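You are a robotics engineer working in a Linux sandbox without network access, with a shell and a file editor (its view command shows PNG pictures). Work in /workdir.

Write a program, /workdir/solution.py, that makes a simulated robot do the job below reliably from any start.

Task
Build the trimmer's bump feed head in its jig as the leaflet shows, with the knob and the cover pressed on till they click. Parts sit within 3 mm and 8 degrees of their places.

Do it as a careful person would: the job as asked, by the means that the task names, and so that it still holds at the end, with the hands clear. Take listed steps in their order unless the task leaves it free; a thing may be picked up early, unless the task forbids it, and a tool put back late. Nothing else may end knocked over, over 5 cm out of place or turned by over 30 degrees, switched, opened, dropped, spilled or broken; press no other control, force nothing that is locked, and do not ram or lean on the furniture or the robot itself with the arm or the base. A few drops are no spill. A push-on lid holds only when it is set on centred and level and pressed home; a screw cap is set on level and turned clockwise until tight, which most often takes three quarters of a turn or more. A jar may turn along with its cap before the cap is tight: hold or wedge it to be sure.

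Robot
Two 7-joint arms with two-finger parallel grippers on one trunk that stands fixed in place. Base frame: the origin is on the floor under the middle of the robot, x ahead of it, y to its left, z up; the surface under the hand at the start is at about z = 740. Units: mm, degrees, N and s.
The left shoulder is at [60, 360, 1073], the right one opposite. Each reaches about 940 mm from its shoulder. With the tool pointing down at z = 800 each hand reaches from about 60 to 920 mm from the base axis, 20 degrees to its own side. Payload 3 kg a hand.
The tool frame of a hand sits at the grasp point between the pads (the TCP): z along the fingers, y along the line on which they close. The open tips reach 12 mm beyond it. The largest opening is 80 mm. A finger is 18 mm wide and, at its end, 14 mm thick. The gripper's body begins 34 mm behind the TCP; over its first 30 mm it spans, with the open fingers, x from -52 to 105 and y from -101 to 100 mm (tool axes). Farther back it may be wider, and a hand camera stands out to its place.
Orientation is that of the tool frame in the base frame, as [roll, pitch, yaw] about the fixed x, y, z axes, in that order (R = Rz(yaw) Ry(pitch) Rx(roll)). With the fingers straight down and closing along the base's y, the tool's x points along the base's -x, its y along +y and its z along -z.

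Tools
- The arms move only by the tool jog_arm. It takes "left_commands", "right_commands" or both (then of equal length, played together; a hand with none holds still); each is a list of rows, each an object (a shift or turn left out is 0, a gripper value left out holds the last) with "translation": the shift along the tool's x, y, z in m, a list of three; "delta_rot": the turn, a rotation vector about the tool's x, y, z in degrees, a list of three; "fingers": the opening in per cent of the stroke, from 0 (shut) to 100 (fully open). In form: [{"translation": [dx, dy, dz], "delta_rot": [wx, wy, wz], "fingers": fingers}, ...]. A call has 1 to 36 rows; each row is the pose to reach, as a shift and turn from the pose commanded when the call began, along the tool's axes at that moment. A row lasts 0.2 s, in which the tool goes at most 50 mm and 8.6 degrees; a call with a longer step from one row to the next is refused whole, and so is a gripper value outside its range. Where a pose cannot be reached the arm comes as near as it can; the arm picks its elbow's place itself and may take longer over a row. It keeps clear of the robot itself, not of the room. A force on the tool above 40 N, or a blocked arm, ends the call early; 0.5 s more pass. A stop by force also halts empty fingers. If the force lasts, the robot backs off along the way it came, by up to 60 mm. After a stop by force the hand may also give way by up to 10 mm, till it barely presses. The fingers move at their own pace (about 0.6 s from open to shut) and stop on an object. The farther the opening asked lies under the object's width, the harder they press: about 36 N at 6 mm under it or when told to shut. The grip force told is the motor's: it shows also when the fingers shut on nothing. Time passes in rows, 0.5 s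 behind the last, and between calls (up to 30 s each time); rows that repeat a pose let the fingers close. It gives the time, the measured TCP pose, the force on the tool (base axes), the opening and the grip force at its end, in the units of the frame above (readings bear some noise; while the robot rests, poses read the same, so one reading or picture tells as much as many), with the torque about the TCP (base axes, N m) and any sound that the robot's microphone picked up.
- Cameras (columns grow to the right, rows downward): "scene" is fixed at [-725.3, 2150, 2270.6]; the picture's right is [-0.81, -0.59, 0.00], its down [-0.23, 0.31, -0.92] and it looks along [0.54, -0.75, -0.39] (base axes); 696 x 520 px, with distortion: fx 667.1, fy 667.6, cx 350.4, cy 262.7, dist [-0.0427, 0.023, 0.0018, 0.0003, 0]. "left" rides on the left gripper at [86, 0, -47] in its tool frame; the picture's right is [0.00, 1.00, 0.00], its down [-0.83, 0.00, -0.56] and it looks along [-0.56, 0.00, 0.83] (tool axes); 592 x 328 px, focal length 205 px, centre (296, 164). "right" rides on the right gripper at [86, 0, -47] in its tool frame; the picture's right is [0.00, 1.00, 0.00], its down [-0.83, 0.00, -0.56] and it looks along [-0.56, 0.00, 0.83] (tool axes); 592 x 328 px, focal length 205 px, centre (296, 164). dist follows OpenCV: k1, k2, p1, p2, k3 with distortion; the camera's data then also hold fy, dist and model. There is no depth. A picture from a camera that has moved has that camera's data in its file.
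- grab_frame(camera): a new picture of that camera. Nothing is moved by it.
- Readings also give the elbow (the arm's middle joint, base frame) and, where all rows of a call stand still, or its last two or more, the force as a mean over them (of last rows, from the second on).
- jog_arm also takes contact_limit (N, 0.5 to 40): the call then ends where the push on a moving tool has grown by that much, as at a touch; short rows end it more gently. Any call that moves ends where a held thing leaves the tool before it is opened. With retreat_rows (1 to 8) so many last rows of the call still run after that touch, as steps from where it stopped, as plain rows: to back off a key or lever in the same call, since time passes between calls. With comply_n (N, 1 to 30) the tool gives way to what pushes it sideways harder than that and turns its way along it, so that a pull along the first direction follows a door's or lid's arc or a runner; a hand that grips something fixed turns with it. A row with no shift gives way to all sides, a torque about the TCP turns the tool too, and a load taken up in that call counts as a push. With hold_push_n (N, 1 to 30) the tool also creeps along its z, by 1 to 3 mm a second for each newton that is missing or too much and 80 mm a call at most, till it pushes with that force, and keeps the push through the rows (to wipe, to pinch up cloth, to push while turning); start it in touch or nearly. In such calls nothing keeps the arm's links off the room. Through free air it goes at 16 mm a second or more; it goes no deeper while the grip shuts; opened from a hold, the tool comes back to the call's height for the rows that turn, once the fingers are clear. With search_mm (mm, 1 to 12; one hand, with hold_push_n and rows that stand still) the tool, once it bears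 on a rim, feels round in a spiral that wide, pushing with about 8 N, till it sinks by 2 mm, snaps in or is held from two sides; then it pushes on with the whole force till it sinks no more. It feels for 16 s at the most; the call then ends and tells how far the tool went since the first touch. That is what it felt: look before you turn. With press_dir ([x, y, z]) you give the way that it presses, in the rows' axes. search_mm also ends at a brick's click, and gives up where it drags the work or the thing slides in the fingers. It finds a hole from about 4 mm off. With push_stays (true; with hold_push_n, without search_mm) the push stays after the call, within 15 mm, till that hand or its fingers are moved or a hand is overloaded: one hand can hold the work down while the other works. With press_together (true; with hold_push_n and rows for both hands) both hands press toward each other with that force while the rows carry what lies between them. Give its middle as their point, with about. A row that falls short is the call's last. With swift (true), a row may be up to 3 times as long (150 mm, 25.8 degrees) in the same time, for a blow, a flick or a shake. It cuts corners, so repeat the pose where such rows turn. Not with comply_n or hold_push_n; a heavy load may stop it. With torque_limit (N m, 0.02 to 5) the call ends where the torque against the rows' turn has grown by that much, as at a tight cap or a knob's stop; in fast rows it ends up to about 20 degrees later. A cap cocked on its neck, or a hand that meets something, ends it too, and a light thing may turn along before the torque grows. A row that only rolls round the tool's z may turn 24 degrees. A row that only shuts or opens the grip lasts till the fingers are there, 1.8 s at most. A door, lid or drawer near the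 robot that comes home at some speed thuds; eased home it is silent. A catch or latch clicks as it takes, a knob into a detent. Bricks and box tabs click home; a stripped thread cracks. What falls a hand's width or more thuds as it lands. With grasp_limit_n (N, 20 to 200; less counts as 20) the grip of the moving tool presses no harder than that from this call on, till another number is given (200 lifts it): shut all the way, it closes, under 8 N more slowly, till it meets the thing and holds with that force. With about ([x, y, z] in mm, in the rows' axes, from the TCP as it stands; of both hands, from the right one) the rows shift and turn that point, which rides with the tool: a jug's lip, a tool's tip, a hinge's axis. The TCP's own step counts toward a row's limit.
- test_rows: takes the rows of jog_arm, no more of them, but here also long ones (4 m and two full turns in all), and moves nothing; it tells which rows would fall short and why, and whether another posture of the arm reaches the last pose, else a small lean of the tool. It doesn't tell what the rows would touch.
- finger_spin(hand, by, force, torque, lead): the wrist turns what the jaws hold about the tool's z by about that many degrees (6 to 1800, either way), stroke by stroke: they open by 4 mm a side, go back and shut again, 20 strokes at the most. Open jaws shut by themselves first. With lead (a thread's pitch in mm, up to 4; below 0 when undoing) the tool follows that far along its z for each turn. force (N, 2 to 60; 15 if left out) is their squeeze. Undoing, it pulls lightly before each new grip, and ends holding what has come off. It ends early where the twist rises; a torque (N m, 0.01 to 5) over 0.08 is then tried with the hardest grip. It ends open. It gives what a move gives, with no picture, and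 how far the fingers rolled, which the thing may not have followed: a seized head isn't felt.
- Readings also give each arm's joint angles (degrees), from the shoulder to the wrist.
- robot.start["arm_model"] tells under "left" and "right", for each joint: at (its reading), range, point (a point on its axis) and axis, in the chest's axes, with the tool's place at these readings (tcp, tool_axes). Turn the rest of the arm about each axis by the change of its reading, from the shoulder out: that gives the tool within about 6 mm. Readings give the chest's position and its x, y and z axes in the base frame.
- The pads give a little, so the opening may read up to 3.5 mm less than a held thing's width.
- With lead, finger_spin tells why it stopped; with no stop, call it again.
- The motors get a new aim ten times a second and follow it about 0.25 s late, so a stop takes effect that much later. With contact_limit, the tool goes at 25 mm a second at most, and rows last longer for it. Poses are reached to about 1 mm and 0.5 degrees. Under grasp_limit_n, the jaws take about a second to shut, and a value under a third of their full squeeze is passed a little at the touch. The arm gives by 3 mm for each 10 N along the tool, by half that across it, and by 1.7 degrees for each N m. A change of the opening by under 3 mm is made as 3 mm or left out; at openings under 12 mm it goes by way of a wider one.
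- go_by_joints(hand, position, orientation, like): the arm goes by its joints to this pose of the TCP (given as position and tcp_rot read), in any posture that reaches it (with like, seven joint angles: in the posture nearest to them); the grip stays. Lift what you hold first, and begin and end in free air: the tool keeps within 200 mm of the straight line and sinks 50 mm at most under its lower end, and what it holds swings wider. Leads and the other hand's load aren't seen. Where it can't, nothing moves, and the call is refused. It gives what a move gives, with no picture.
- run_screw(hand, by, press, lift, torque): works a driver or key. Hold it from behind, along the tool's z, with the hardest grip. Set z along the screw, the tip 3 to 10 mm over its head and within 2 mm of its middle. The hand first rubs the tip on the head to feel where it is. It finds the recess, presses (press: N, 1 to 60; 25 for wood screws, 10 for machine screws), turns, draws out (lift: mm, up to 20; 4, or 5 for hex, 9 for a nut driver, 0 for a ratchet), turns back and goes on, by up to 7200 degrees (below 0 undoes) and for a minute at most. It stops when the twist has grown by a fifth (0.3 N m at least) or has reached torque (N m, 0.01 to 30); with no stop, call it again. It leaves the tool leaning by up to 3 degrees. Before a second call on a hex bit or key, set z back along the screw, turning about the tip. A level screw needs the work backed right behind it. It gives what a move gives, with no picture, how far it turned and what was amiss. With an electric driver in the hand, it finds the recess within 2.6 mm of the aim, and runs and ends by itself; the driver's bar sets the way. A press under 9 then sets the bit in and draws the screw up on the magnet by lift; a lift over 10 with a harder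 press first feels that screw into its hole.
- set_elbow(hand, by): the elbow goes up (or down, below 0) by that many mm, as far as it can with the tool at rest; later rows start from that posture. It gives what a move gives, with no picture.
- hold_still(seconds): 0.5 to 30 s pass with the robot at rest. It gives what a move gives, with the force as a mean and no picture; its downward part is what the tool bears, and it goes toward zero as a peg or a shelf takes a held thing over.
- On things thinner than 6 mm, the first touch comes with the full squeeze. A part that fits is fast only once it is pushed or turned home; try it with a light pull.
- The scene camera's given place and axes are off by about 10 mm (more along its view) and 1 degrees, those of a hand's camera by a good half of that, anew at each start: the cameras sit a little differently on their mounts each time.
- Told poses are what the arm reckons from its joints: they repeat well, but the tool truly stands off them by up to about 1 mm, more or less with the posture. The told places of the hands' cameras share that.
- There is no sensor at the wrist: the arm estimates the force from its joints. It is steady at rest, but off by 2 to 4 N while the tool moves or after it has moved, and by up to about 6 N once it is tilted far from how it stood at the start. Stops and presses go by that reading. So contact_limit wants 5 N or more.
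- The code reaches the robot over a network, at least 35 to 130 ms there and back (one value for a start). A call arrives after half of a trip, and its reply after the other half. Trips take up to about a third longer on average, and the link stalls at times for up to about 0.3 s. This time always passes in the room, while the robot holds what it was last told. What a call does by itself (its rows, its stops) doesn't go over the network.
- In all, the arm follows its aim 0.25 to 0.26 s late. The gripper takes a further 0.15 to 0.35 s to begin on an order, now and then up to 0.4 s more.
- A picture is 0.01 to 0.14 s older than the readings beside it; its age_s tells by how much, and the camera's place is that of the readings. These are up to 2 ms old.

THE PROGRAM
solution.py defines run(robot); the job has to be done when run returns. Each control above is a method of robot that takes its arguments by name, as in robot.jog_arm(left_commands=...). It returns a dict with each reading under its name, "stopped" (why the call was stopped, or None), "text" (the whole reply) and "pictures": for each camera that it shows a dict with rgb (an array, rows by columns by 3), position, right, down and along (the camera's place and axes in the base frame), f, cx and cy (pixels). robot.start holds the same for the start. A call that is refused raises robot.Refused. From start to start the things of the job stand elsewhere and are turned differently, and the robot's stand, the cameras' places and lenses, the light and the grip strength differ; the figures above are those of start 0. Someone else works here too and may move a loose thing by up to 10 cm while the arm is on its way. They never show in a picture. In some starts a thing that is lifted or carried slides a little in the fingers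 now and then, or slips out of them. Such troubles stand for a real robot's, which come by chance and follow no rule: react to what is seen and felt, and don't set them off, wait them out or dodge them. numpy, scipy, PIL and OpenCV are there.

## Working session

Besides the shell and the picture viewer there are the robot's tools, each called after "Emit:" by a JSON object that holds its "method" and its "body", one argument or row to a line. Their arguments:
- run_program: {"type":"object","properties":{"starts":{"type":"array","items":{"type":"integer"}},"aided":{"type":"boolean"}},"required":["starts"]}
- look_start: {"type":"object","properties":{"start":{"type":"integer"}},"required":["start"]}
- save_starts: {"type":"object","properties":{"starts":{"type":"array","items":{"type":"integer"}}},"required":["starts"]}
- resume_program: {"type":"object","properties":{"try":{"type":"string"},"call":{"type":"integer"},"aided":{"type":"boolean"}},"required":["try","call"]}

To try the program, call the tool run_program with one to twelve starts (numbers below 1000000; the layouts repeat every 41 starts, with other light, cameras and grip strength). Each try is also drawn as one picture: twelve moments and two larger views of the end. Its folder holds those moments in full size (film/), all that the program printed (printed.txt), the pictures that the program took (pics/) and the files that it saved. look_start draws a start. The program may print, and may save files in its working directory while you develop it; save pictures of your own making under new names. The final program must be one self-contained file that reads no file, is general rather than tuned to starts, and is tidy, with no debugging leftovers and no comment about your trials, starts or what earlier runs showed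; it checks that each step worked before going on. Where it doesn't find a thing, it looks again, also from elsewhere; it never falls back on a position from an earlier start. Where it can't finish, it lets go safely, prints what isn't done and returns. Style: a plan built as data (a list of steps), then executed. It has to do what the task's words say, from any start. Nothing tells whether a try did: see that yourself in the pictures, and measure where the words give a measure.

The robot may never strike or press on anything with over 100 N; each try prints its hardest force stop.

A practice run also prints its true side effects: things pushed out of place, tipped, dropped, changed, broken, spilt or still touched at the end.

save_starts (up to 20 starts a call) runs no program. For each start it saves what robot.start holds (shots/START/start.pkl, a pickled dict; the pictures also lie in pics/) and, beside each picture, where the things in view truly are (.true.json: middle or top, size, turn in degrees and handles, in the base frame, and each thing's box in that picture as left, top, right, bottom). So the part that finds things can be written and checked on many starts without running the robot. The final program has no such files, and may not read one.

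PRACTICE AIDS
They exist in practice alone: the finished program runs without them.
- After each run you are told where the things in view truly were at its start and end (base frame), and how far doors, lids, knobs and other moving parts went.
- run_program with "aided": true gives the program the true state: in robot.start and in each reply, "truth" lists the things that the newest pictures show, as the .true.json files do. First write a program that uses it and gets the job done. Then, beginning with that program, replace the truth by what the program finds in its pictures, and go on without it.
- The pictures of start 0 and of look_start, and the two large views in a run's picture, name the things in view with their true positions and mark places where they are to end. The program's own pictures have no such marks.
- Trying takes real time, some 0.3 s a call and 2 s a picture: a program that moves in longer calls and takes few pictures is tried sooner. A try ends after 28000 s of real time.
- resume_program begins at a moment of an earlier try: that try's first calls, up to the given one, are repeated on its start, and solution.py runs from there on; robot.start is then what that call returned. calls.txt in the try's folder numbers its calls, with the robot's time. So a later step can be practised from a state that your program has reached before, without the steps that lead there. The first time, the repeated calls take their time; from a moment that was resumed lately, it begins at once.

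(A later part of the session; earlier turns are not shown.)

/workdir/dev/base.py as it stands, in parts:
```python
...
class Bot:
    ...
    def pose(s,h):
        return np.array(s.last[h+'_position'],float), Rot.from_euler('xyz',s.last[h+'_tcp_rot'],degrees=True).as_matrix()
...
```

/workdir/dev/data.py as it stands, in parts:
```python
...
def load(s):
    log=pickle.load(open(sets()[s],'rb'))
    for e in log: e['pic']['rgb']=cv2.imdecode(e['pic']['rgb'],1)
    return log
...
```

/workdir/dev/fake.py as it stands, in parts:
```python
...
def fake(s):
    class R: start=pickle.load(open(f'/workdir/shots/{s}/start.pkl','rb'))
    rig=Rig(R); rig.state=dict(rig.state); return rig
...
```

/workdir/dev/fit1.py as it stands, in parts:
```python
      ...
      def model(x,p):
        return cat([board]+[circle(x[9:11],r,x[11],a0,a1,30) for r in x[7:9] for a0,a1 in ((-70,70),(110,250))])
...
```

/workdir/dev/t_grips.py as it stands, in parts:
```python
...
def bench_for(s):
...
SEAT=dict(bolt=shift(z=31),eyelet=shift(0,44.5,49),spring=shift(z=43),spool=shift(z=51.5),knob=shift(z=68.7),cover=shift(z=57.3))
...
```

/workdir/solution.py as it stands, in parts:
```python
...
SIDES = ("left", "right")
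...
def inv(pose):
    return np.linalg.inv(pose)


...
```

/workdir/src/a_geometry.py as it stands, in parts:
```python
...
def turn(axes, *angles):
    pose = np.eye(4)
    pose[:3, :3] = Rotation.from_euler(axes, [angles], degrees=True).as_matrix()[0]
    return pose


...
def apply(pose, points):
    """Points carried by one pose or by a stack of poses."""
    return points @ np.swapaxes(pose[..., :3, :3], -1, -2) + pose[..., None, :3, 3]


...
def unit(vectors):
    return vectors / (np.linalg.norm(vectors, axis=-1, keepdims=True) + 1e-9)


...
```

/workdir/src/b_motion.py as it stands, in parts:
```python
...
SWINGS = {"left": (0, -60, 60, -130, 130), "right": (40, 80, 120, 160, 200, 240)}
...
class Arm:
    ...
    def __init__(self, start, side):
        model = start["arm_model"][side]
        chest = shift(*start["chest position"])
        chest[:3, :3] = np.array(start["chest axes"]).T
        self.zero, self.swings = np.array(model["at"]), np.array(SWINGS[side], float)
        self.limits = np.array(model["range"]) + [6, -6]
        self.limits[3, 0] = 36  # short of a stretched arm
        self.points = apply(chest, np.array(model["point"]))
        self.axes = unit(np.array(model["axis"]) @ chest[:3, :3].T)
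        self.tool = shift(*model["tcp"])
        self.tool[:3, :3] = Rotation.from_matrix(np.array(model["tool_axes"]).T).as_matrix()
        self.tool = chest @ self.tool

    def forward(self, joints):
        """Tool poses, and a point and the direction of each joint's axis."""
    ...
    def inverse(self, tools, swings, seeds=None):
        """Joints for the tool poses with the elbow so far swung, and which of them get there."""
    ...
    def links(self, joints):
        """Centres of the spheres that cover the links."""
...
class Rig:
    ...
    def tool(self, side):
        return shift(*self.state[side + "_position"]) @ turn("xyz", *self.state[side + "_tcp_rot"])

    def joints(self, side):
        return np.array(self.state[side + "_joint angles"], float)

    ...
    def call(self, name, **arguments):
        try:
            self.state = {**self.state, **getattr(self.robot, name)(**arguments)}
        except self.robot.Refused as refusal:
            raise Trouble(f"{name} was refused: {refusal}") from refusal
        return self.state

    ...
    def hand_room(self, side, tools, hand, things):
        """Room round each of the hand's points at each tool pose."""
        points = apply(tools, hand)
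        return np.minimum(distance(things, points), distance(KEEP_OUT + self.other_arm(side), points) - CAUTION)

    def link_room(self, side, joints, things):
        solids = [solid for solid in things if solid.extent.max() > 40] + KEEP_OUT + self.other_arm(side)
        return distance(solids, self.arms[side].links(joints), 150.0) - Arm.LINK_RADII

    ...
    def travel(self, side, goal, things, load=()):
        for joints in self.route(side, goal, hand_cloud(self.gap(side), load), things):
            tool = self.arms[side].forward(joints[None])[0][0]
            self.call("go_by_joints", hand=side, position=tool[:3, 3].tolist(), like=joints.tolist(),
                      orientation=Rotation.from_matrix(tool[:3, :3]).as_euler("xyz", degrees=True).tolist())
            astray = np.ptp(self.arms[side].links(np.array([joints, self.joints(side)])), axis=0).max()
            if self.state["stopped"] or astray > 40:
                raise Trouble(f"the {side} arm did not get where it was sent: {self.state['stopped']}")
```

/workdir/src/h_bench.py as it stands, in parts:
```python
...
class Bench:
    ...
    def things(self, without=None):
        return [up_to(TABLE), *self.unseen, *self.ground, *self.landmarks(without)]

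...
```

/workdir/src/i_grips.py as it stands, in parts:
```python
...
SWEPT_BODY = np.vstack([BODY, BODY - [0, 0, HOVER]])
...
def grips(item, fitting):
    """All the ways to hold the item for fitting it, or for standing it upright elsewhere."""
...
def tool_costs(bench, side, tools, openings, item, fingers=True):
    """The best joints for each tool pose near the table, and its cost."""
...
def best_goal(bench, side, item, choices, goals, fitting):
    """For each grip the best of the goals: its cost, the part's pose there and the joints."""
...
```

```bash
cd /workdir; cat src/f_finding.py src/g_parts.py
```

```text
from e_metal import *  # DEV


# ---------------------------------------------------------------- finding the kit and what stands round it

WOOD = np.array([168, 140, 103])


def chart(frame, xs, ys, z):
    """A level sheet of cells, rows along the frame's x and columns along its y."""
    return apply(frame, grid(xs, ys, [z])).reshape(len(xs), len(ys), 3)


def ramp(values, low, high):
    return np.clip((values - low) / (high - low), 0, 1)


def greenness(view):
    return ramp(view.tint(-1, 1, 0), -0.03, 0.1)


def find_kit(views):
    """The kit's pose: its board is a plain oblong in the green top, with the housing near its middle."""
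    step, best = 5, []
    cells = chart(shift(600), span(550, step), span(650, step), TABLE + 10)
    green, seen = top_map(views, [greenness(view) for view in views], [1 - view.blocked for view in views], cells)
    green = ((2 * green - 1) * (seen > 0.5)).astype(np.float32)
    patch = chart(np.eye(4), span(290, step), span(290, step), 0)
    for yaw in range(0, 180, 4):
        outside = Solid("box", BOARD[0].size, -500, 500, turn("z", yaw)).distance(patch)
        rim, inside = (outside > 4) & (outside < 24), (outside < -4) & (outside > -30)
        match = cv2.filter2D(green, -1, np.float32(rim / rim.sum() - inside / inside.sum()))
        best.append((match.max(), yaw, cells.reshape(-1, 3)[match.argmax()]))
    match, yaw, (x, y, _) = max(best, key=lambda entry: entry[0])
    board = fit(views, BOARD, shift(x, y, TABLE) @ turn("z", yaw) @ shift(-20), FLAT, (10, 8, 6, 4))
    ends = [board, board @ shift(40) @ turn("z", 180)]
    quality, kit = scan(views, HOUSING[:1], ends, grid(span(12, 2), span(12, 2), [0]))[0]
    print('kit', round(match, 2), round(quality, 2))  # DEV
    if match < 0.9 or quality < 0.2:
        raise Trouble("the board with the housing is not in sight")
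    return kit


def balance(views, kit):
    """The gains that give the board its own colour in one camera's pictures; these get them at once."""
    wood = apply(kit @ BOARD[0].pose, grid(span(80, 8), span(220, 8), [6]))
    colours = np.vstack([lookup(view.rgb, view.project(wood[view.shows(wood, [])])) for view in views])
    gain = WOOD / np.median(colours, 0) if len(colours) > 50 else np.ones(3)
    for view in views:
        view.rgb *= np.float32(gain)
    return gain


def calibrate(views, kit):
    """Corrects one camera's mount by its views of the kit, and gives the kit's pose as that camera sees it."""
    kit = fit(views, BOARD + HOUSING[:1], kit, FLAT, (12, 10, 8, 6, 4), mount=views[0].mount)
    return fit(views, BOARD + HOUSING, kit, RAISED, (3, 2, 1.5), mount=views[0].mount)


def find_leaflet(views, kit):
    """The leaflet's pose: where a sheet behind the board is white just inside its edges and not outside."""
    whites = [ramp(view.tint(*FOREIGN), 0.05, 0.09) * ramp(view.rgb.min(2), 70, 110) for view in views]

    def border(inset):
        foot = grid([0], span(200, 10), [inset]) if inset > 0 else grid([inset], span(200, 10), [0]) @ SHEET[:3, :3]
        return apply(SHEET, np.vstack([foot, grid([0], (inset - 210, 210 - inset), np.arange(15, 290, 15))]))

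    pose = kit @ shift(190)
    for reach, step in (((70, 60, 12), 6), ((8, 8, 2), 2)):
        poses = np.array([pose @ shift(x, y) @ turn("z", yaw)
                          for x, y, yaw in grid(span(reach[0], step), span(reach[1], step), span(reach[2], step / 3))])
        inner, outer = (top_map(views, whites, [1 - view.blocked for view in views], apply(poses, border(inset)))
                        for inset in (step + 1, -step - 1))
        weights = np.minimum(inner[1], outer[1])
        match = ((inner[0] - outer[0]) * weights).sum(1) / (weights.sum(1) + 20)
        pose = poses[match.argmax()]
    print('leaflet', round(match.max(), 2))  # DEV
    if match.max() < 0.2:
        raise Trouble("the leaflet is not in sight")
    return pose @ shift(-5)  # its foot lies in its own shade


def find_cloth(views, kit):
    """Stepped solids round each heap of orange cloth beside the board."""
    step, heaps = 4, []
    cells = chart(np.eye(4), span(300, step), span(600, step), 10)
    orange, _ = top_map(views, [ramp(view.tint(1, 0, -1), 0.55, 0.7) for view in views],
                        [1 - view.blocked for view in views], apply(kit, cells))
    labels, count = ndimage.label(ndimage.binary_opening((orange > 0.6) & (distance(BOARD, cells) > 30), np.ones((4, 4))))
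    for label in range(1, count + 1):
        foot = cells[labels == label][:, :2]
        if len(foot) * step ** 2 > 5000:
            middle, half = (foot.max(0) + foot.min(0)) / 2, np.ptp(foot, axis=0) / 2
            heaps += [Solid("box", np.maximum(half - inset, 50), 0, height, kit @ shift(*middle))
                      for inset, height in ((0, 65), (25, 100), (45, 132))]
    return heaps
from f_finding import *  # DEV


# ---------------------------------------------------------------- finding the parts

def foreignness(view):
    return ramp(view.tint(*FOREIGN), 0.02, 0.1)


def purpleness(view):
    return ramp(view.tint(*FOREIGN), 0.24, 0.34)


def greyness(view):
    return foreignness(view) * (1 - purpleness(view))


def darkness(view):
    return greyness(view) * ramp(view.rgb.mean(2), 140, 80)


@dataclass
class Faces:
    """Two opposite faces by which a part is held."""

    yaws: tuple  # the directions of the line between them
    width: float
    half: float  # half their breadth
    heights: tuple
    slant: float = 0  # so held, the part may be let go with this much tilt, and settles upright


@dataclass(eq=False)
class Kind:
    """A kind of part: how it looks and how it is held."""

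    name: str
    model: list
    period: int  # the turn about its axis after which it is the same again; 0 if it is round
    faces: list  # it is fitted by the first of these
    tips: float  # how low the fingertips may reach while it is fitted
    squeeze: float
    count: int = 1
    flips: tuple = (np.eye(4),)  # turns that leave it the same, end for end
    paint: object = None  # a large part's colour,
    disc: tuple = ()  # and the radii between which it shows
    skin: tuple = ()  # a metal part's surface,
    blur: float = 0.5
    wire: tuple = ()  # its coils,
    rests: tuple = ()  # and the ways it rests on a level top: a pose, and the yaws to try


ALL_ROUND = range(0, 180, 15)
END_FOR_END = (np.eye(4), turn("y", 180))
KINDS = {kind.name: kind for kind in (
    Kind("cover", COVER, 180, [Faces(ALL_ROUND, 55.6, 2, (2.8, 13.7))], 4.2, 45, paint=purpleness, disc=(25, 45)),
    Kind("spool", SPOOL, 0, [Faces(ALL_ROUND, 34, 2, (4.1, 18.2))], 6.2, 40, paint=darkness, disc=(0, 34)),
    Kind("knob", KNOB, 0, [Faces(ALL_ROUND, 43.8, 2, (-10.4, 8.9))], -4.5, 45, paint=greyness, disc=(0, 20)),
    Kind("bolt", BOLT, 60, [Faces((30, 90, 150), 13, 3.7, (5.5, 16)), Faces((0, 60, 120), 14.5, 2, (5.5, 16), 2)], 10, 30,
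         skin=skin(BOLT, 0.7),
         rests=((shift(z=16), range(0, 60, 20)), (shift(z=6) @ turn("x", 83), range(0, 360, 20)))),
    Kind("eyelet", EYELET, 180, [Faces((90,), 8.3, 9, (-9, 9), 24), Faces((0,), 18, 4.1, (-9, 9), 15)], 0, 30,
         count=2, flips=END_FOR_END, skin=skin(EYELET[:3], 0.5), blur=0.4,
         rests=((shift(z=9), range(0, 180, 15)), (shift(z=9) @ turn("y", 90), range(0, 180, 15)),
                (shift(z=4.15) @ turn("x", 90), range(0, 180, 18)))),
    Kind("spring", SPRING, 0, [Faces(ALL_ROUND, 25, 2, (-13, 13), 20)], 0, 20, flips=END_FOR_END,
         skin=skin([Solid("round", 12.2, -12.8, 12.8, bore=11.2)], 1.0), blur=1.3,
         wire=join([Solid("round", 11.6, z - 2.4, z + 2.4).edges(2) for z in (-9.6, 0, 9.6)]),
         rests=((shift(z=13), (0,)), (shift(z=12.5) @ turn("x", 90), range(0, 180, 20)))))}


def lowest(kind, pose):
    return apply(pose, cloud(kind.model, 3))[:, 2].min()


def floor_height(ground, points):
    """The height of the ground's highest top under each point."""
    heights = np.full(points.shape[:-1], TABLE)
    for solid in ground:
        level = points * [1, 1, 0] + solid.pose[:3, 3] * [0, 0, 1]
        heights = np.where(solid.distance(level) < 0, np.maximum(heights, solid.pose[2, 3] + solid.half), heights)
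    return heights


def layers(views, paint, known, kit, heights, step):
    """Cells in level layers over the work place, and how surely the views show this paint in each."""
    cells = np.array([chart(kit, span(250, step), span(370, step), z) for z in heights], np.float32)
    total = count = 0
    for view in views:
        free = ~view.covered(known, 3)
        weight = np.minimum(260 ** 2 / ((cells - np.float32(view.eye())) ** 2).sum(-1), 1.5)
        values = lookup(np.dstack([paint(view) * free, free]), view.project(cells))
        total, count = total + weight * values[..., 0], count + weight * values[..., 1]
    return cells, np.float32(total / (count + 0.4))


def peaks(cells, match, least, apart, count):
    found = []
    while match.max() > least and len(found) < count:
        found.append(cells.reshape(-1, 3)[match.argmax()].astype(float))
        match.ndim > 1 and print('   peak', round(float(match.max()), 2), found[-1].round())  # DEV
        match[np.linalg.norm((cells - found[-1])[..., :2], axis=-1) < apart] = 0
    return found


def spot_large(views, kind, known, kit):
    """Places with a disc of this part's size and colour, the clearest first."""
    step = 3
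    cells, maps = layers(views, kind.paint, known, kit, range(16, 58, 6), step)
    radius = np.linalg.norm(chart(np.eye(4), span(66, step), span(66, step), 0), axis=2)
    inside = (radius >= kind.disc[0]) & (radius < kind.disc[1])
    rim = (radius > kind.disc[1] + 6) & (radius < kind.disc[1] + 18)
    match = np.array([cv2.filter2D(layer, -1, np.float32(inside / inside.sum() - rim / rim.sum())) for layer in maps])
    return peaks(cells, match, 0.2, 50, 3)


def spot_small(views, known, ground, kit, count):
    """Places where something small shines, the clearest first."""
    cells, maps = layers(views, foreignness, known, kit, range(6, 54, 4), 2)
    match = ndimage.gaussian_filter(maps, (0, 1.5, 1.5)) - 0.8 * ndimage.uniform_filter(maps, (0, 25, 25))
    likely = match > 0.15
    over = cells[likely][:, 2] - floor_height(ground, cells[likely])
    match[likely] *= (over > 3) & (over < 37) & (distance(known, cells[likely] - [0, 0, 0.5] * over[:, None]) > 2)
    return peaks(cells, match, 0.15, 24, count)


def measure_large(views, kind, spot, others):
    """How well the part fits near the spot, and its pose; it may lean on something."""
    body = [solid for solid in kind.model if solid.kind == "round"]
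    leans = [np.zeros(3)] + [size * turn("z", way)[:3, 0] for size in (10, 20) for way in range(0, 360, 600 // size)]
    poses = [nudge(shift(*spot), np.r_[0, 0, 0, lean]) for lean in leans]
    tries = scan(views, body, poses, grid(span(9, 3), span(9, 3), np.arange(-15, 7, 3)), others, 2.0)[:3]
    tries = [fit(views, body, pose, TILTING, (4, 3, 2), others) for _, pose in tries]
    pose = max(tries, key=lambda pose: score(views, body, pose, others))
    if kind.period:
        poses = np.array([pose @ turn("z", yaw) for yaw in range(0, kind.period, 3)])
        lugs = np.vstack([solid.edges(3)[0] for solid in kind.model if solid.kind == "box"])
        painted, _ = top_map(views, [kind.paint(view) for view in views], [1 - view.blocked for view in views],
                             apply(poses, lugs))
        pose = poses[painted.mean(1).argmax()]
    pose = fit(views, kind.model, pose, ANY_WAY if kind.period else TILTING, (2.5, 1.5), others)
    return score(views, kind.model, pose, others), pose


def measure_small(views, kinds, spot, ground, others):
    """For each way that a part of these kinds may rest near the spot: how well it fits, the kind and the pose."""
    places = grid(spot[0] + span(10.5, 1.5), spot[1] + span(10.5, 1.5), [0])
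    places[:, 2] = floor_height(ground, places)
    middle = np.r_[spot[:2], np.median(places[:, 2])]
    gleams = [Gleam(view, middle + [0, 0, 14], others) for view in views]
    offsets, results = np.array([shift(*place) for place in places - middle]), []
    for kind in kinds:
        for rest, yaws in kind.rests:
            tries = []
            for yaw in yaws:
                pose = shift(*middle) @ turn("z", yaw) @ rest
                match = likeness(gleams, kind, pose, ground)(offsets @ pose)
                tries.append((match.max(), offsets[match.argmax()] @ pose))
            quality, pose = polish(gleams, kind, max(tries, key=lambda entry: entry[0])[1], ground)
            sunk = distance(ground, apply(pose, kind.skin[0])).min() < -3
            results.append((quality - 0.2 * sunk, kind, pose))
    return results
```

```bash
cd /workdir; cat src/h_bench.py src/i_grips.py; cat dev/t_grips.py dev/fake.py dev/build.py
```

```text
from g_parts import *  # DEV
LOG = []  # DEV


# ---------------------------------------------------------------- looking round the bench

PARKING = {"left": ((500, 430, 1130), (450, 430, 1130), (500, 380, 1140)),
           "right": ((620, -340, 1110), (600, -300, 1130), (560, -260, 1140))}
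OVERVIEWS = ((620, 150, -15), (500, 60, -5), (600, 40, 10), (450, 200, -20))
LEFTWARD = {"left": 1, "right": -1}
SURE = {"large": 0.33, "small": 0.62}


def up_to(height):
    return Solid("box", (2000, 2000), 0, height)


@dataclass(eq=False)
class Item:
    """A loose part, as well as it is known; its pose is as the camera of one side sees it."""

    kind: Kind
    pose: np.ndarray
    quality: float
    side: str = None
    views: list = field(default_factory=list)
    stood: bool = False  # whether a hand has stood it there

    def solids(self):
        return placed(self.kind.model, self.pose)

    def sure(self):
        return self.quality > SURE["large" if self.kind.paint else "small"]


class Bench:
    """What stands on the table, and the looks that tell it."""

    def __init__(self, rig):
        self.rig = rig
        self.mounts, self.gains = {side: np.zeros(6) for side in SIDES}, dict.fromkeys(SIDES, 1.0)
        self.random = np.random.default_rng(0)
        self.unseen = [up_to(TABLE + 270)]  # room that may hold anything
        self.kit, self.housing = np.eye(4), {}
        self.ground, self.standing, self.overview = [], [], []
        self.items, self.fitted = [], []

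    def assembly(self, side):
        """The parts that are in the housing."""
        return [solid for kind, seat in self.fitted for solid in placed(kind.model, self.housing[side] @ seat)]

    def landmarks(self, without=None):
        """What rises over the board and the table."""
        top = max([58.5] + [seat[2, 3] + max(solid.pose[2, 3] + solid.half for solid in kind.model)
                            for kind, seat in self.fitted])
        housing = [Solid("round", 48.5, 14, top, self.kit)] if self.ground else []
        return housing + self.standing + [solid for item in self.items if item is not without for solid in item.solids()]

    def things(self, without=None):
        return [up_to(TABLE), *self.unseen, *self.ground, *self.landmarks(without)]

    def snap(self, side):
        picture = self.rig.call("grab_frame", camera=side)["pictures"][side]
        LOG.append(dict(side=side, pic={**picture, 'rgb': cv2.imencode('.jpg', np.asarray(picture['rgb']), [1, 99, cv2.IMWRITE_JPEG_SAMPLING_FACTOR, cv2.IMWRITE_JPEG_SAMPLING_FACTOR_444])[1]}, tool=self.rig.tool(side), gap=self.rig.gap(side), truth=self.rig.state.get('truth'), t=self.rig.state['t'], tag=getattr(self, 'tag', ''), mount=self.mounts[side], gains=self.gains))  # DEV
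        return View(picture, self.rig.tool(side), self.rig.gap(side), self.mounts[side], self.gains[side])

    def reach(self, side, tools):
        """Takes the hand to the first of these poses that it can get to."""
        joints, costs = self.rig.postures(side, np.array(tools), hand_cloud(80), self.things())
        if np.isinf(costs).all():
            raise Trouble(f"the {side} arm has no room")
        first = np.isfinite(costs).argmax()
        if np.abs(self.rig.tool(side) - tools[first]).max() > 3:
            self.rig.travel(side, joints[first], self.things())

    def park(self, side):
        self.reach(side, [shift(*place) @ fingers_down() for place in PARKING[side]])

    def make_room(self, side):
        self.park(SIDES[side == "left"])

    def viewpoints(self, side, targets, reach, count, without):
        """Postures from which the camera sees the targets from about so far, from many sides, against a plain ground."""
        draws = self.random.uniform((0, -38, 0, -0.5, -0.35), (360, 38, 1, 0.5, 0.25), (1000, 5))
        aims = targets[self.random.integers(len(targets), size=len(draws))]
        tools = np.array([shift(*aim) @ fingers_down(yaw, lean)
                          @ shift(*-apply(CAMERA, np.array([[across, down, 1]]) * (0.9 * reach + 170 * far ** 2))[0])
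                          for aim, (yaw, lean, far, across, down) in zip(aims, draws)])
        joints, costs = self.rig.postures(side, tools, hand_cloud(self.rig.gap(side)), self.things(), FREE_AIR + 4)
        joints, cameras, costs = (values[np.isfinite(costs)] for values in (joints, tools @ CAMERA, costs))
        if not len(joints):
            return []
        across, down, along = np.moveaxis(apply(inv(cameras), targets), -1, 0)
        rays = cameras[:, None, :3, 3] - targets
        ranges, rays = np.linalg.norm(rays, axis=2), unit(rays)
        merit = ((np.abs(across) < 1.15 * along) & (down > -0.7 * along) & (down < 0.3 * along)
                 ) * np.minimum(reach / ranges, 1) ** 1.5 * ramp(rays[..., 2], 0.25, 0.85)
        seen = np.nonzero(merit)
        drop = (targets[seen[1], 2] - TABLE) / rays[seen][:, 2]
        steps = np.hstack([-drop[:, None] * [1, 0.5], np.minimum(np.arange(20, 200, 14), ranges[seen][:, None])])
        clear = distance(self.landmarks(without), targets[seen[1], None] + steps[..., None] * rays[seen][:, None], 10.0)
        merit[seen] *= (clear[:, 2:].min(1) > 4) * np.where(clear[:, :2].min(1) > 3, 1, 0.15)
        now, chosen = self.rig.joints(side), []
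        for _ in range(count):
            worth = merit.mean(1) * np.exp(-0.06 * costs - np.abs(joints - now).max(1) / 700)
            best = worth.argmax()
            if worth[best] > 0:
                now = joints[best]
                chosen.append(now)
                alike = np.exp(((rays * rays[best]).sum(2) - 1) / 0.1)
                merit *= 1 - np.sqrt(merit[best] / (merit.max(0) + 1e-9)) * (0.4 + 0.55 * alike)
                merit[best] = 0
        return chosen

    def look(self, side, targets, reach, count, without=None):
        self.make_room(side)
        views = []
        for joints in self.viewpoints(side, targets, reach, count, without):
            try:
                self.rig.travel(side, joints, self.things())
                views.append(self.snap(side))
            except NoWay:
                print('no way to a viewpoint')  # DEV
                continue
        return views

    def look_over(self, spots):
        """Looks from high up, and finds the kit and what stands round it."""
        views = {side: [] for side in SIDES}
        for side in SIDES:
            self.make_room(side)
            for x, y, lean in spots:
                self.reach(side, [shift(x - back, LEFTWARD[side] * y, TABLE + 350) @ fingers_down(0, lean)
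                                  for back in (0, 40, 80)])
                views[side].append(self.snap(side))
        self.overview = views["left"] + views["right"]
        self.kit = find_kit(self.overview)
        for side in SIDES:
            self.gains[side] = self.gains[side] * balance(views[side], self.kit)
        self.place_surroundings(self.overview, doubt=12)
        return views

    def place_surroundings(self, views, doubt=0):
        self.leaflet = find_leaflet(views, self.kit)
        self.standing = placed(LEAFLET, self.leaflet @ shift(-doubt)) + find_cloth(views, self.kit)
        self.ground = placed(BOARD + FIXTURES, self.kit)

    def sweep(self, side):
        """Views of this side's half of the table, with the strip along the leaflet's foot."""
        self.tag = 'survey'  # DEV
        targets = np.vstack([apply(self.kit, grid(np.arange(-160, 150, 50), span(300, 50), [25])),
                             apply(self.leaflet, grid([-22, -16], span(240, 30), [20]))])
        kept = (LEFTWARD[side] * (targets[:, 1] - self.kit[1, 3]) > -60) & (distance(self.landmarks(), targets) > 2)
        return self.look(side, targets[kept], 240, 6)

    def explore(self):
        """Finds the kit, corrects the cameras by it, and lists the loose parts."""
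        self.tag = 'over'  # DEV
        for side in SIDES:
            tool = self.rig.tool(side)
            self.rig.jog(side, shift(z=max(TABLE + 335 - tool[2, 3], 0)) @ tool)
        try:
            views = self.look_over(OVERVIEWS[:2])
        except Trouble:
            views = self.look_over(OVERVIEWS)
        self.unseen = [up_to(TABLE + 65)]
        for side in reversed(SIDES):
            views[side] += self.sweep(side)
            self.tag = 'housing'  # DEV
            views[side] += self.look(side, apply(self.kit, grid((-35, 35), (-35, 35), [62])), 160, 4)
            self.housing[side] = calibrate(views[side], self.kit)
            print('calibrated', side, self.mounts[side].round(1), self.housing[side][:3, 3].round(1), round(heading(self.housing[side]), 1), round(score(views[side][-4:], HOUSING, self.housing[side]), 2))  # DEV
            if score(views[side][-4:], HOUSING, self.housing[side]) < 0.25:
                raise Trouble(f"the {side} camera can't make out the housing")
        self.kit = self.housing["left"].copy()
        self.place_surroundings(views["left"] + views["right"])
        self.list_items(views["left"] + views["right"])

    def survey(self):
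        self.items, self.unseen = [], [up_to(TABLE + 65)]
        self.list_items([view for side in SIDES for view in self.sweep(side)])

    def missing(self, kind):
        """How many parts of this kind are not in the housing yet."""
        return kind.count - sum(fitted is kind for fitted, _ in self.fitted)

    def list_items(self, views):
        self.items = []
        for kind in KINDS.values():
            if kind.paint and self.missing(kind):
                spots = spot_large(views, kind, self.landmarks(), self.kit)
                guesses = (self.make_out(self.best_views(views, spot), [kind], spot) for spot in spots)
                self.items += itertools.islice(filter(Item.sure, guesses), 1)
        kinds = [kind for kind in KINDS.values() if kind.skin and self.missing(kind)]
        wanted = sum(map(self.missing, kinds))
        for spot in spot_small(views, self.landmarks(), self.ground, self.kit, wanted + 3) if kinds else ():
            if sum(item.sure() for item in self.items if item.kind in kinds) < wanted:
                item = self.make_out(self.best_views(views, spot), kinds, spot)
                if item.quality > 0.35:
                    self.items.append(item)
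        self.unseen = []

    def best_views(self, views, spot):
        def merit(view):
            ray = view.eye() - spot
            foot = spot - ray * (spot[2] - TABLE) / ray[2]
            plain = 1 if distance(self.landmarks(), np.array([foot, (foot + spot) / 2])).min() > 5 else 0.3
            return view.shows(spot[None], self.landmarks())[0] * plain * ray[2] / np.linalg.norm(ray) ** 2

        return sorted(views, key=merit)[-4:]

    def make_out(self, views, kinds, spot, without=None):
        """The part of one of these kinds that best fits what the views show near the spot."""
        others = self.landmarks(without)
        if kinds[0].paint:
            quality, pose = measure_large(views, kinds[0], spot, others + self.ground)
            print('   made out', kinds[0].name, round(quality, 2), pose[:3, 3].round(1), round(tilt(pose)), round(heading(pose)))  # DEV
            return Item(kinds[0], pose, quality)
        results = measure_small(views, kinds, spot, self.ground, others)
        quality, kind, pose = max(results, key=lambda result: result[0])
        print('   made out', kind.name, round(quality, 2), pose[:3, 3].round(1), round(tilt(pose)), round(heading(pose)), np.round([r[0] for r in results], 2), len(views))  # DEV
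        return Item(kind, pose, quality)

    def inspect(self, item, side):
        """Looks at an item from close by; gives what is there, which takes its place, or None."""
        self.tag = 'close ' + item.kind.name  # DEV
        spot, large = item.pose[:3, 3], bool(item.kind.paint)
        targets = spot + grid((-1, 1), (-1, 1), [0]) * (25 if large else 8) + [0, 0, 10]
        views = self.look(side, targets, 140 if large else 115, 3, item)
        if not views:
            raise Trouble(f"the {side} camera can't get a close look")
        kinds = [item.kind] if large else [kind for kind in KINDS.values() if kind.skin and self.missing(kind)]
        found = self.make_out(views, kinds, spot + [0, 0, 6], item)
        found.side, found.views, found.stood = side, views, item.stood
        if not large:
            floor = floor_height(self.ground, found.pose[None, :3, 3])[0] + self.housing[side][2, 3] - self.kit[2, 3]
            found.pose[2, 3] += np.clip(floor - lowest(found.kind, found.pose), -2.5, 2.5)
        self.items.remove(item)
        if found.quality < (0.28 if large else 0.52):
            return None
        self.items.append(found)
        return found

    def confirm(self, item, view):
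        """How far a last view corrects the item's place; it may also show that the item is gone."""
        kind, spot, others = item.kind, item.pose[:3, 3], self.landmarks(item)
        if kind.paint:
            there = score([view], kind.model, item.pose, others + self.ground) > 0.15
            print('   confirm', round(score([view], kind.model, item.pose, others + self.ground), 2))  # DEV
            pose = fit([*item.views, view], kind.model, item.pose, (0, 1, 2), (2, 1.5), others + self.ground)
        else:
            gleams = [Gleam(each, spot, others) for each in (*item.views, view)]
            there = (gleams[-1].template(kind, item.pose, self.ground)[2] < 0.5
                     or polish(gleams[-1:], kind, item.pose, self.ground)[0] > 0.35)
            print('   confirm', round(gleams[-1].template(kind, item.pose, self.ground)[2], 2), round(polish(gleams[-1:], kind, item.pose, self.ground)[0], 2))  # DEV
            pose = polish(gleams, kind, item.pose, self.ground)[1]
            pose[2, 3] = spot[2]
        if not there:
            raise Moved(f"the {kind.name} is no longer where it was")
        return pose[:3, 3] - spot

    def free_spots(self, item):
        """Level places with room all round to stand an item on, well within both arms' reach."""
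        radius = np.linalg.norm(cloud(item.kind.model, 3)[:, :2], axis=1).max()
        spots = apply(self.kit, grid(np.arange(-220, 130, 20), span(220, 20), [0]))
        rings = spots[:, None] + (radius + 8) * unit(grid((-1, 0, 1), (-1, 0, 1), [0]))
        floors = floor_height(self.ground, rings)
        green, _ = top_map(self.overview, [greenness(view) for view in self.overview],
                           [1 - view.blocked for view in self.overview], rings)
        spots[:, 2] = floors[:, 0]
        room = distance(self.landmarks(item) + self.ground[1:], spots + [0, 0, 12], 150.0) - radius
        sound = (np.ptp(floors, axis=1) < 1) & ((floors[:, 0] > TABLE) | (green.min(1) > 0.7)) & (room > 14)
        wide = distance(self.landmarks(item), spots + [0, 0, 12], 130.0)
        merit = sound * (20 + wide / 25 + np.minimum(room, 40) / 15 - np.hypot(spots[:, 0] - 570, spots[:, 1]) / 70)
        return peaks(spots, merit, 0, 50, 6)
from h_bench import *  # DEV


# ---------------------------------------------------------------- choosing grips

HOVER = 45.0
BODY = cloud(PALM, 13)
SWEPT_BODY = np.vstack([BODY, BODY - [0, 0, HOVER]])


@dataclass
class Grip:
    hold: np.ndarray  # the part's pose in the tool frame
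    tool: np.ndarray  # the tool's pose as it takes the part
    width: float
    slant: np.ndarray  # the part's turn as it is let go
    cost: float

    @property
    def opening(self):
        return self.width + (10 if self.width < 20 else 14)


@dataclass
class Move:
    """Taking a part with one grip, and bringing it to its seat or to a spot where it stands upright."""

    cost: float
    side: str = None
    grip: Grip = None
    goal: np.ndarray = None
    joints: tuple = ()
    fitting: bool = False


def pad_place(faces, axes, floors):
    """Where a tool with these axes has most of the faces under its pads, its tips over the floors, and how much."""
    middle, along = np.array([0, 0, np.mean(faces.heights)]), span(10, 1)
    depth = np.full(len(along), -3.0)
    for up, level in floors:
        rise, _, sink = up @ axes
        depth = np.minimum(depth, (up @ middle + along * rise - 9 * abs(rise) - level) / -sink - 12)
    origins = middle + along[:, None] * axes[:, 0] + depth[:, None] * axes[:, 2]
    face = grid(np.linspace(-faces.half, faces.half, 5), np.linspace(*faces.heights, 14))
    face = face @ np.array([np.cross(axes[:, 1], [0, 0, 1]), [0, 0, 1]])
    x, _, z = np.moveaxis((face - origins[:, None]) @ axes, -1, 0)
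    covered = ramp(np.minimum(9.5 - np.abs(x), np.minimum(12.5 - z, z + 6.5)), 0, 2).mean(1) * np.ptp(faces.heights)
    best = np.argmax(covered - 0.04 * np.abs(along))
    return origins[best], covered[best]


def grips(item, fitting):
    """All the ways to hold the item for fitting it, or for standing it upright elsewhere."""
    kind, found, bottom = item.kind, [], lowest(item.kind, item.pose)
    lying = 45 < tilt(item.pose) < 135
    for flip, faces in itertools.product(kind.flips, kind.faces[:1] if fitting else kind.faces):
        pose = item.pose @ flip
        if tilt(pose) > (45 if fitting else 135):
            continue
        for yaw, lean, share in grid(np.r_[faces.yaws, np.add(faces.yaws, 180)] - 90,
                                     span(30, 5) if fitting else span(70, 2.5 if lying else 10),
                                     (0, 0.5, 0.75, 1) if lying else (0,)):
            tool = fingers_down(yaw, lean)
            way = pose[2, :3] @ tool[:3, :3]
            if way[2] > -0.5 or abs(way[1]) > (0.2 if lying else 0.5):
                continue
            slant = nudge(np.eye(4), np.r_[0, 0, 0, tool[:3, 1] * np.sign(lean) * share * faces.slant])
            foot = lowest(kind, slant)
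            goal_floor = (slant[2, :3], kind.tips if fitting or kind.paint else foot + 2.5)
            tool[:3, 3], covered = pad_place(faces, tool[:3, :3], [(pose[2, :3], bottom + 1.4 - pose[2, 3]), goal_floor])
            headroom = np.inf if fitting else apply(slant @ tool, BODY)[:, 2].min() - foot
            if covered > 2.5 and headroom > -8:
                cost = 10 / covered + 2.5 * share ** 2 + (lean / (15 if fitting else 45)) ** 2 + 3 * ramp(headroom, 10, 2)
                found.append(Grip(inv(tool), pose @ tool, faces.width, slant, cost))
    return found


def tool_costs(bench, side, tools, openings, item, fingers=True):
    """The best joints for each tool pose near the table, and its cost."""
    things = bench.things(item)
    _, first, back = np.unique(np.c_[tools.reshape(-1, 16) * ([20, 20, 20, 1] * 4), openings].round(), True, True, axis=0)
    joints, costs = bench.rig.postures(side, tools[first], SWEPT_BODY, things, 3.5)
    for opening in set(openings) if fingers else ():
        same = np.isfinite(costs) & (openings[first] == opening)
        tips = cloud(finger_solids(opening), 6)
        points = apply(tools[first][same], np.vstack([tips, tips - [0, 0, 20]]))
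        touching = distance(things, points).min(1, initial=60) < 0.2
        room = distance(things, points + [0, 0, 3]).min(1, initial=60)
        costs[same] += np.where(touching | (room < 1.8), np.inf, 4 * np.exp((1.8 - np.maximum(room, 0)) / 1.5))
    return joints[back.ravel()], costs[back.ravel()]


def best_goal(bench, side, item, choices, goals, fitting):
    """For each grip the best of the goals: its cost, the part's pose there and the joints."""
    if fitting:
        poses = np.array([goals] * len(choices))
    else:
        poses = np.array([goals @ shift(z=-lowest(item.kind, grip.slant)) @ grip.slant for grip in choices])
    tools = poses @ np.array([inv(grip.hold) for grip in choices])[:, None]
    openings = np.repeat([grip.opening for grip in choices], len(goals))
    joints, costs = tool_costs(bench, side, tools.reshape(-1, 4, 4), openings, item, not fitting)
    costs = costs.reshape(len(choices), -1) + (0 if fitting else np.linspace(0, 1.5, len(goals)))
    return [(costs[k, best], poses[k, best], joints[k * len(goals) + best]) for k, best in enumerate(costs.argmin(1))]


def spot_goals(bench, item):
    return np.array([shift(*spot) @ turn("z", yaw) for spot in bench.free_spots(item) for yaw in range(0, 360, 30)])


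def best_move(bench, side, item, goals, fitting):
    choices, best = grips(item, fitting), Move(np.inf)
    if not choices or not len(goals):
        return best
    joints, costs = tool_costs(bench, side, np.array([grip.tool for grip in choices]),
                               np.array([grip.opening for grip in choices]), item)
    costs += [grip.cost for grip in choices]
    order = np.argsort(costs)[:min(np.isfinite(costs).sum(), 400 if fitting else 60)]
    for batch in np.array_split(order, max(len(order) // 12, 1)):
        if not len(batch) or costs[batch[0]] + 1 > best.cost:
            break
        ends = best_goal(bench, side, item, [choices[k] for k in batch], goals, fitting)
        for k, (cost, goal, posture) in zip(batch, ends):
            if costs[k] + cost < best.cost:
                best = Move(costs[k] + cost, side, choices[k], goal, (joints[k], posture), fitting)
    return best


def choose_move(bench, item, seat, sides):
    """The best way to the seat for one of these arms; failing a good one, the way to a better place to take it from."""
    def best(fitting):
        moves = []
        for side in sides:
            seats = [bench.housing[side] @ seat @ turn("z", yaw) for yaw in range(0, 360, item.kind.period or 20)]
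            moves.append(best_move(bench, side, item, np.array(seats) if fitting else spot_goals(bench, item), fitting))
            moves[-1].cost += 2.5 * (side != item.side)
            print('   move', side, 'fit' if fitting else 'stage', round(moves[-1].cost, 1))  # DEV
            if moves[-1].cost < 7:
                break
        return min(moves, key=lambda move: move.cost)

    move = best(True)
    if move.cost > 11 and not (item.stood and np.isfinite(move.cost)):
        other = best(False)
        move = other if other.cost + 4 < move.cost else move
    if np.isinf(move.cost):
        raise Trouble(f"no grip is found for the {item.kind.name}")
    return move
from fake import *
from i_grips import *
import json,glob,data
def truth(s):
    th={}
    for f in glob.glob(f'/workdir/shots/{s}/pics/*.true.json'):
        for t in json.load(open(f))['things']: th[(t['name'],tuple(t['centre']))]=t
    return list(th.values())
LEAF={}
for s in data.good():
    L=data.truths(data.load(s))['leaflet']; LEAF[s%41]=L
def part_pose(t):
    n=t['name'].split()[-1]; c=shift(*t['centre']); h=t['foot_top_z'][1]-t['foot_top_z'][0]
    if n in('bolt','spring') and t['tilt']>45: return c@turn('z',t['yaw']+(0 if n=='spring' else 0))@turn('x',t['tilt'])
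    if n=='eyelet' and t['tilt']==90: return c@turn('z',t['yaw']+90)@(turn('y',90) if h>15 else turn('x',90))
    return c@turn('z',t['yaw']+90)@turn('x',t['tilt'] if t['tilt']<45 else 0)
def bench_for(s):
    rig=fake(s); b=Bench(rig); T=truth(s); H=[t for t in T if 'housing' in t['name']][0]
    b.kit=shift(*H['centre'][:2],740)@turn('z',H['yaw']+90); b.housing={x:b.kit for x in SIDES}; b.ground=placed(BOARD+FIXTURES,b.kit); b.unseen=[]
    L=LEAF.get(s) or next((t for t in T if 'leaflet' in t['name']),None)
    b.leaflet=shift(*L['centre'][:2],740)@turn('z',L['yaw']+90)@shift(-96.5) if L else b.kit@shift(170,10)
    b.standing=placed(LEAFLET,b.leaflet)+[Solid('box',np.maximum(np.array([98,130])-i,50),0,h,b.kit@shift(0,-440)) for i,h in((0,65),(25,100),(45,132))]
    b.items=[Item(KINDS[n],part_pose(t),1.) for t in T for n in [t['name'].split()[-1]] if n in KINDS]
    for side in SIDES:
        q,c=rig.postures(side,(shift(*PARKING[side][0])@fingers_down())[None],hand_cloud(80),[]); setq(rig,side,q[0])
    return b
SEAT=dict(bolt=shift(z=31),eyelet=shift(0,44.5,49),spring=shift(z=43),spool=shift(z=51.5),knob=shift(z=68.7),cover=shift(z=57.3))
import h_bench,i_grips
h_bench.top_map=lambda v,a,b,c:(np.ones(c.shape[:-1]),0)
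i_grips.print=lambda *a:None
def lean(T): return round(np.degrees(np.arctan2(T[2,0],-T[2,2])))
if __name__=='__main__':
  for s in map(int,sys.argv[1:]):
    b=bench_for(s); out=[]
    for n in SEAT:
        for it in [i for i in b.items if i.kind.name==n]:
            t0=time.time(); it.side='left' if it.pose[1,3]>b.kit[1,3]/2 else 'right'; sides=sorted(SIDES,key=lambda x:x!=it.side); txt=n
            for _ in range(2):
              try:
                m=choose_move(b,it,SEAT[n],sides); txt+=f" {m.side[0]}{'F' if m.fitting else 'S'} c{m.cost:.1f} l{lean(m.grip.tool)}"
                if m.fitting: break
                txt+=f">{lean(m.goal@inv(m.grip.hold))} r{tilt(m.grip.slant):.0f} @{m.goal[:3,3].round().astype(int)}"
                it.pose=m.goal@inv(m.grip.slant); it.stood=True
              except Trouble as e: txt+=' NONE!!!'; break
            out.append(txt+f" {time.time()-t0:.0f}s"); b.items.remove(it)
    print(s,' | '.join(out),flush=True)
import sys,pickle,time; sys.path.insert(0,'/workdir/src')
from b_motion import *
np.set_printoptions(suppress=True,precision=1,linewidth=200)
def fake(s):
    class R: start=pickle.load(open(f'/workdir/shots/{s}/start.pkl','rb'))
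    rig=Rig(R); rig.state=dict(rig.state); return rig
def setq(rig,side,q):
    T=rig.arms[side].forward(q[None])[0][0]; rig.state[side+'_joint angles']=q; rig.state[side+'_position']=T[:3,3]; rig.state[side+'_tcp_rot']=Rotation.from_matrix(T[:3,:3]).as_euler('xyz',degrees=True)
import sys,glob
names=sys.argv[1:] or sorted(glob.glob('/workdir/src/[a-z]_*.py'))
text='\n\n'.join(''.join(l for l in open(n) if '# DEV' not in l).strip('\n')+'\n' for n in names)
open('/workdir/solution.py','w').write(text)
print(len(text.splitlines()),'lines')
```

```bash
cd /workdir/dev; cat > t_left.py <<'E'
from t_grips import *
i_grips.print=print
b=bench_for(0)
for side in SIDES: print(side,b.rig.joints(side),b.rig.tool(side)[:3,3])
for it in b.items: print(it.kind.name,it.pose[:3,3])
it=[i for i in b.items if i.kind.name=='bolt'][0]
ch=grips(it,True); print(len(ch))
tools=np.array([g.tool for g in ch])
side='left'; rig=b.rig; arm=rig.arms[side]; things=b.things(it)
room=rig.hand_room(side,tools,SWEPT_BODY,things).min(1); print(room.round())
j,th=arm.inverse(tools,np.zeros(len(tools))); print(th.sum())
print(rig.link_room(side,j[th],things).min(0).round(), rig.link_room(side,j[th],things).max(0).round())
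print(tool_costs(b,side,tools,np.array([g.opening for g in ch]),it)[1].round(1))
seats=np.array([b.kit@SEAT['bolt']@turn('z',y) for y in range(0,360,60)])
print([e[0] for e in best_goal(b,side,it,ch[:20],seats,True)])
E
python3 t_left.py
```

```text
left [ -9.  -20.   -0.  131.   -0.   68.9  -9. ] [ 500.  430. 1130.]
right [ 83.2  35.1 -96.  109.8  35.9  77.3 -23.2] [ 620. -340. 1110.]
bolt [ 630. -133.  770.]
eyelet [ 747. -113.  763.]
eyelet [583. 160. 749.]
spring [606. 242. 752.]
spool [576.  13. 758.]
knob [ 632. -232.  767.]
cover [ 745. -200.  769.]
78
[ 33.  38.  40.  37.  34.  31.  29.  28.  25.  23.  21.  19.  16.  16.  19.  21.  23.  25.  26.  28.  29.  30.  31.  32.  34.  34.  17.  21.  28.  34.  40.  42.  43.  44.  45.  44.  42.  38.  34.
  16.  19.  21.  23.  25.  28.  29.  31.  34.  32.  25.  18.  12.  34.  34.  32.  31.  30.  29.  28.  26.  25.  23.  21.  19.  12.  40.  44.  44.  44.  45.  44.  37.  29.  21.  12.   3.  -6. -15.]
41
[  88.   88.   88.   92.   92.   92. -107.  -59.  -16.   42.   16.   78.   70.   64.  100.  100.   17.  -52.] [ 88.  88.  88.  92.  92.  92.  52.  78.  94. 118. 118. 118. 118. 100. 100. 100.  19. -44.]
[inf inf inf inf inf inf inf inf inf inf inf inf inf inf inf inf inf inf inf inf inf inf inf inf inf inf inf inf inf inf inf inf inf inf inf inf inf inf inf inf inf inf inf inf inf inf inf inf inf
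 inf inf inf inf inf inf inf inf inf inf inf inf inf inf inf inf inf inf inf inf inf inf inf inf inf inf inf inf inf]
[np.float64(inf), np.float64(inf), np.float64(inf), np.float64(inf), np.float64(inf), np.float64(inf), np.float64(inf), np.float64(inf), np.float64(inf), np.float64(inf), np.float64(inf), np.float64(inf), np.float64(inf), np.float64(inf), np.float64(inf), np.float64(inf), np.float64(inf), np.float64(inf), np.float64(inf), np.float64(inf)]
```

```bash
cd /workdir/dev; cat > t_left.py <<'E'
from t_grips import *
b=bench_for(0)
for side in SIDES:
    arm=b.rig.arms[side]; q=b.rig.joints(side)
    T,p,a=arm.forward(q[None]); print(side); print(apply(inv(T[0]),p[0])); print(a[0]@T[0][:3,:3]); print(apply(inv(T[0]),arm.links(q[None])[0])[-9:])
E
python3 t_left.py; cat kin.py
```

```text
left
[[ 440.   -70.2   57.1]
 [ 440.   -70.2   57.1]
 [ 546.6  -87.2 -239.9]
 [ 470.1  -75.  -268.1]
 [  86.8  -13.9 -207. ]
 [  86.8  -13.9 -207. ]
 [  -0.1   -0.1 -100. ]]
[[-0.   0.   1. ]
 [ 0.2  1.  -0. ]
 [-0.3  0.1  0.9]
 [ 0.2  1.   0. ]
 [ 0.9 -0.1 -0.4]
 [ 0.2  1.  -0. ]
 [-0.  -0.  -1. ]]
[[ -54.8  -72.4 -156.7]
 [ -29.6   85.6 -156.7]
 [   0.5  -81.2 -178.3]
 [  25.7   76.8 -178.3]
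 [  75.   -88.  -207. ]
 [  86.8  -13.9 -207. ]
 [  98.6   60.2 -207. ]
 [  -0.1   -0.1  -30. ]
 [  -0.1   -0.1   40. ]]
right
[[ 560.   -20.2   37.1]
 [ 560.   -20.2   37.1]
 [ 538.3  160.4 -221.3]
 [ 457.7  143.6 -226.3]
 [  80.8   34.7 -207.1]
 [  80.8   34.7 -207.1]
 [   0.    -0.  -100. ]]
[[-0.  -0.  -1. ]
 [ 1.   0.1 -0. ]
 [-0.1  0.6 -0.8]
 [-0.2  0.8  0.6]
 [-0.9 -0.4  0.2]
 [-0.4  0.9  0. ]
 [ 0.  -0.   1. ]]
[[ 237.9   15.  -237.8]
 [ 174.8  162.1 -237.8]
 [ 184.1   -8.  -224.7]
 [ 121.   139.  -224.6]
 [ 110.4  -34.2 -207.1]
 [  80.8   34.7 -207.1]
 [  51.3  103.6 -207.1]
 [   0.    -0.  -170. ]
 [   0.    -0.  -240. ]]
import numpy as np
from scipy.spatial.transform import Rotation as Rot
class Chain:
    def __init__(s,start,h):
        m=start['arm_model'][h]; C=np.array(start['chest axes']).T; o=np.array(start['chest position'])
        s.q0=np.array(m['at']); s.lim=np.array(m['range']); s.pt=np.array(m['point'])@C.T+o
        s.ax=np.array(m['axis'])@C.T; s.ax/=np.linalg.norm(s.ax,axis=1)[:,None]
        s.T=np.eye(4); s.T[:3,:3]=Rot.from_matrix(C@np.array(m['tool_axes']).T).as_matrix(); s.T[:3,3]=C@m['tcp']+o
    def fk(s,q):
        M=np.eye(4); P=[];A=[]
        Rs=Rot.from_rotvec(s.ax*(np.array(q)-s.q0)[:,None],degrees=True).as_matrix()
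        for R,p,a in zip(Rs,s.pt,s.ax):
            P.append(M[:3,:3]@p+M[:3,3]);A.append(M[:3,:3]@a)
            E=np.eye(4);E[:3,:3]=R;E[:3,3]=p-R@p;M=M@E
        return M@s.T,np.array(P),np.array(A)
    def ik(s,p,R,q,inb=None,n=100):
        q=np.array(q,float)
        for i in range(n):
            T,P,A=s.fk(q)
            J=np.vstack([np.cross(A,T[:3,3]-P).T/1000,A.T*0.3])
            e=np.r_[(p-T[:3,3])/1000,Rot.from_matrix(R@T[:3,:3].T).as_rotvec()*0.3]
            if inb is not None:
                Je=np.cross(A,P[3]-P)[:,1]/1000; Je[3:]=0
                J=np.vstack([J,Je*0.3]); e=np.r_[e,(inb-P[3,1])/1000*0.3]
            if np.abs(e).max()<2e-5: break
            dq=J.T@np.linalg.solve(J@J.T+1e-5*np.eye(len(e)),e); dq*=min(1,0.1/np.abs(dq).max())
            q=np.clip(q+np.degrees(dq),s.lim[:,0],s.lim[:,1])
        return q,np.abs(e).max()*1000
```

```bash
cd /workdir/src; python3 - <<'E'
s=open('b_motion.py').read()
s=s.replace('''        self.zero, self.swings = np.array(model["at"]), np.array(SWINGS[side], float)
        self.limits = np.array(model["range"]) + [6, -6]
        self.limits[3, 0] = 36  # short of a stretched arm
        self.points = apply(chest, np.array(model["point"]))
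        self.axes = unit(np.array(model["axis"]) @ chest[:3, :3].T)
''','''        self.signs = np.where(np.arange(7) % 2, 1, np.sign(model["axis"][0][2]))  # one arm's readings are mirrored
        self.zero, self.swings = self.signs * model["at"], np.array(SWINGS[side], float)
        self.limits = np.sort(self.signs[:, None] * model["range"]) + [6, -6]
        self.limits[3, 0] = 36  # short of a stretched arm
        self.points = apply(chest, np.array(model["point"]))
        self.axes = unit(self.signs[:, None] * model["axis"] @ chest[:3, :3].T)
''')
s=s.replace('''        return np.array(self.state[side + "_joint angles"], float)''','''        return self.arms[side].signs * self.state[side + "_joint angles"]''')
s=s.replace('''            self.call("go_by_joints", hand=side, position=tool[:3, 3].tolist(), like=joints.tolist(),
''','''            self.call("go_by_joints", hand=side, position=tool[:3, 3].tolist(),
                      like=(self.arms[side].signs * joints).tolist(),
''')
open('b_motion.py','w').write(s)
s=open('../dev/fake.py').read()
s=s.replace("rig.state[side+'_joint angles']=q;","rig.state[side+'_joint angles']=q*rig.arms[side].signs;")
open('../dev/fake.py','w').write(s)
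E
cd ../dev; python3 t_left.py | tail -50 | head -26; python3 -c "
import pickle;d=pickle.load(open('/workdir/shots/0/start.pkl','rb'));print(d['arm_model']['left']['range'],d['arm_model']['right']['range'])"; time python3 t_grips.py 0 1 2 5
```

```text
left
[[ 440.   -70.2   57.1]
 [ 440.   -70.2   57.1]
 [ 546.6  -87.2 -239.9]
 [ 470.1  -75.  -268.1]
 [  86.8  -13.9 -207. ]
 [  86.8  -13.9 -207. ]
 [  -0.1   -0.1 -100. ]]
[[-0.   0.  -1. ]
 [ 0.2  1.   0. ]
 [ 0.3 -0.1 -0.9]
 [ 0.2  1.   0. ]
 [-0.9  0.1  0.4]
 [ 0.2  1.  -0. ]
 [ 0.   0.   1. ]]
[[ 203.3 -113.4 -257.4]
 [ 228.4   44.6 -257.4]
 [ 148.  -104.6 -235.8]
 [ 173.1   53.4 -235.8]
 [  75.   -88.  -207. ]
 [  86.8  -13.9 -207. ]
 [  98.6   60.2 -207. ]
 [  -0.1   -0.1 -170. ]
 [  -0.1   -0.1 -240. ]]
right
[[ 560.   -20.2   37.1]
[[-164.0, 164.0], [-99.0, 99.0], [-164.0, 164.0], [6.0, 174.0], [-164.0, 164.0], [-33.0, 179.0], [-209.0, 119.0]] [[-164.0, 164.0], [-99.0, 99.0], [-164.0, 164.0], [6.0, 174.0], [-164.0, 164.0], [-33.0, 179.0], [-209.0, 119.0]]
0 bolt rF c2.1 l0 0s | eyelet rF c1.8 l0 0s | eyelet lF c1.6 l0 0s | spring lS c5.8 l47>-28 r15 @[ 475 -120  756] lF c0.9 l0 2s | spool lF c1.0 l0 0s | knob rF c1.3 l0 0s | cover rF c1.8 l0 1s
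1 bolt NONE!!! 0s | eyelet rF c3.0 l10 0s | eyelet lF c1.9 l0 0s | spring rF c1.2 l-5 0s | spool lF c1.0 l16 0s | knob rF c1.3 l5 0s | cover rF c2.3 l0 1s
2 bolt rF c2.5 l0 0s | eyelet rF c5.4 l-20 0s | eyelet lF c1.6 l0 0s | spring NONE!!! 1s | spool lF c1.0 l13 0s | knob rF c1.3 l16 0s | cover rF c1.9 l0 1s
5 bolt rF c2.2 l0 0s | eyelet rS c9.4 l50>-29 r11 @[425 -90 750] rF c1.7 l0 3s | eyelet lF c1.6 l0 0s | spring lS c8.9 l-20>50 r20 @[445 150 756] lF c0.9 l0 2s | spool lF c1.0 l9 0s | knob lF c0.9 l0 0s | cover rF c2.6 l1 1s
real	0m18.765s
user	0m18.197s
sys	0m0.665s
```

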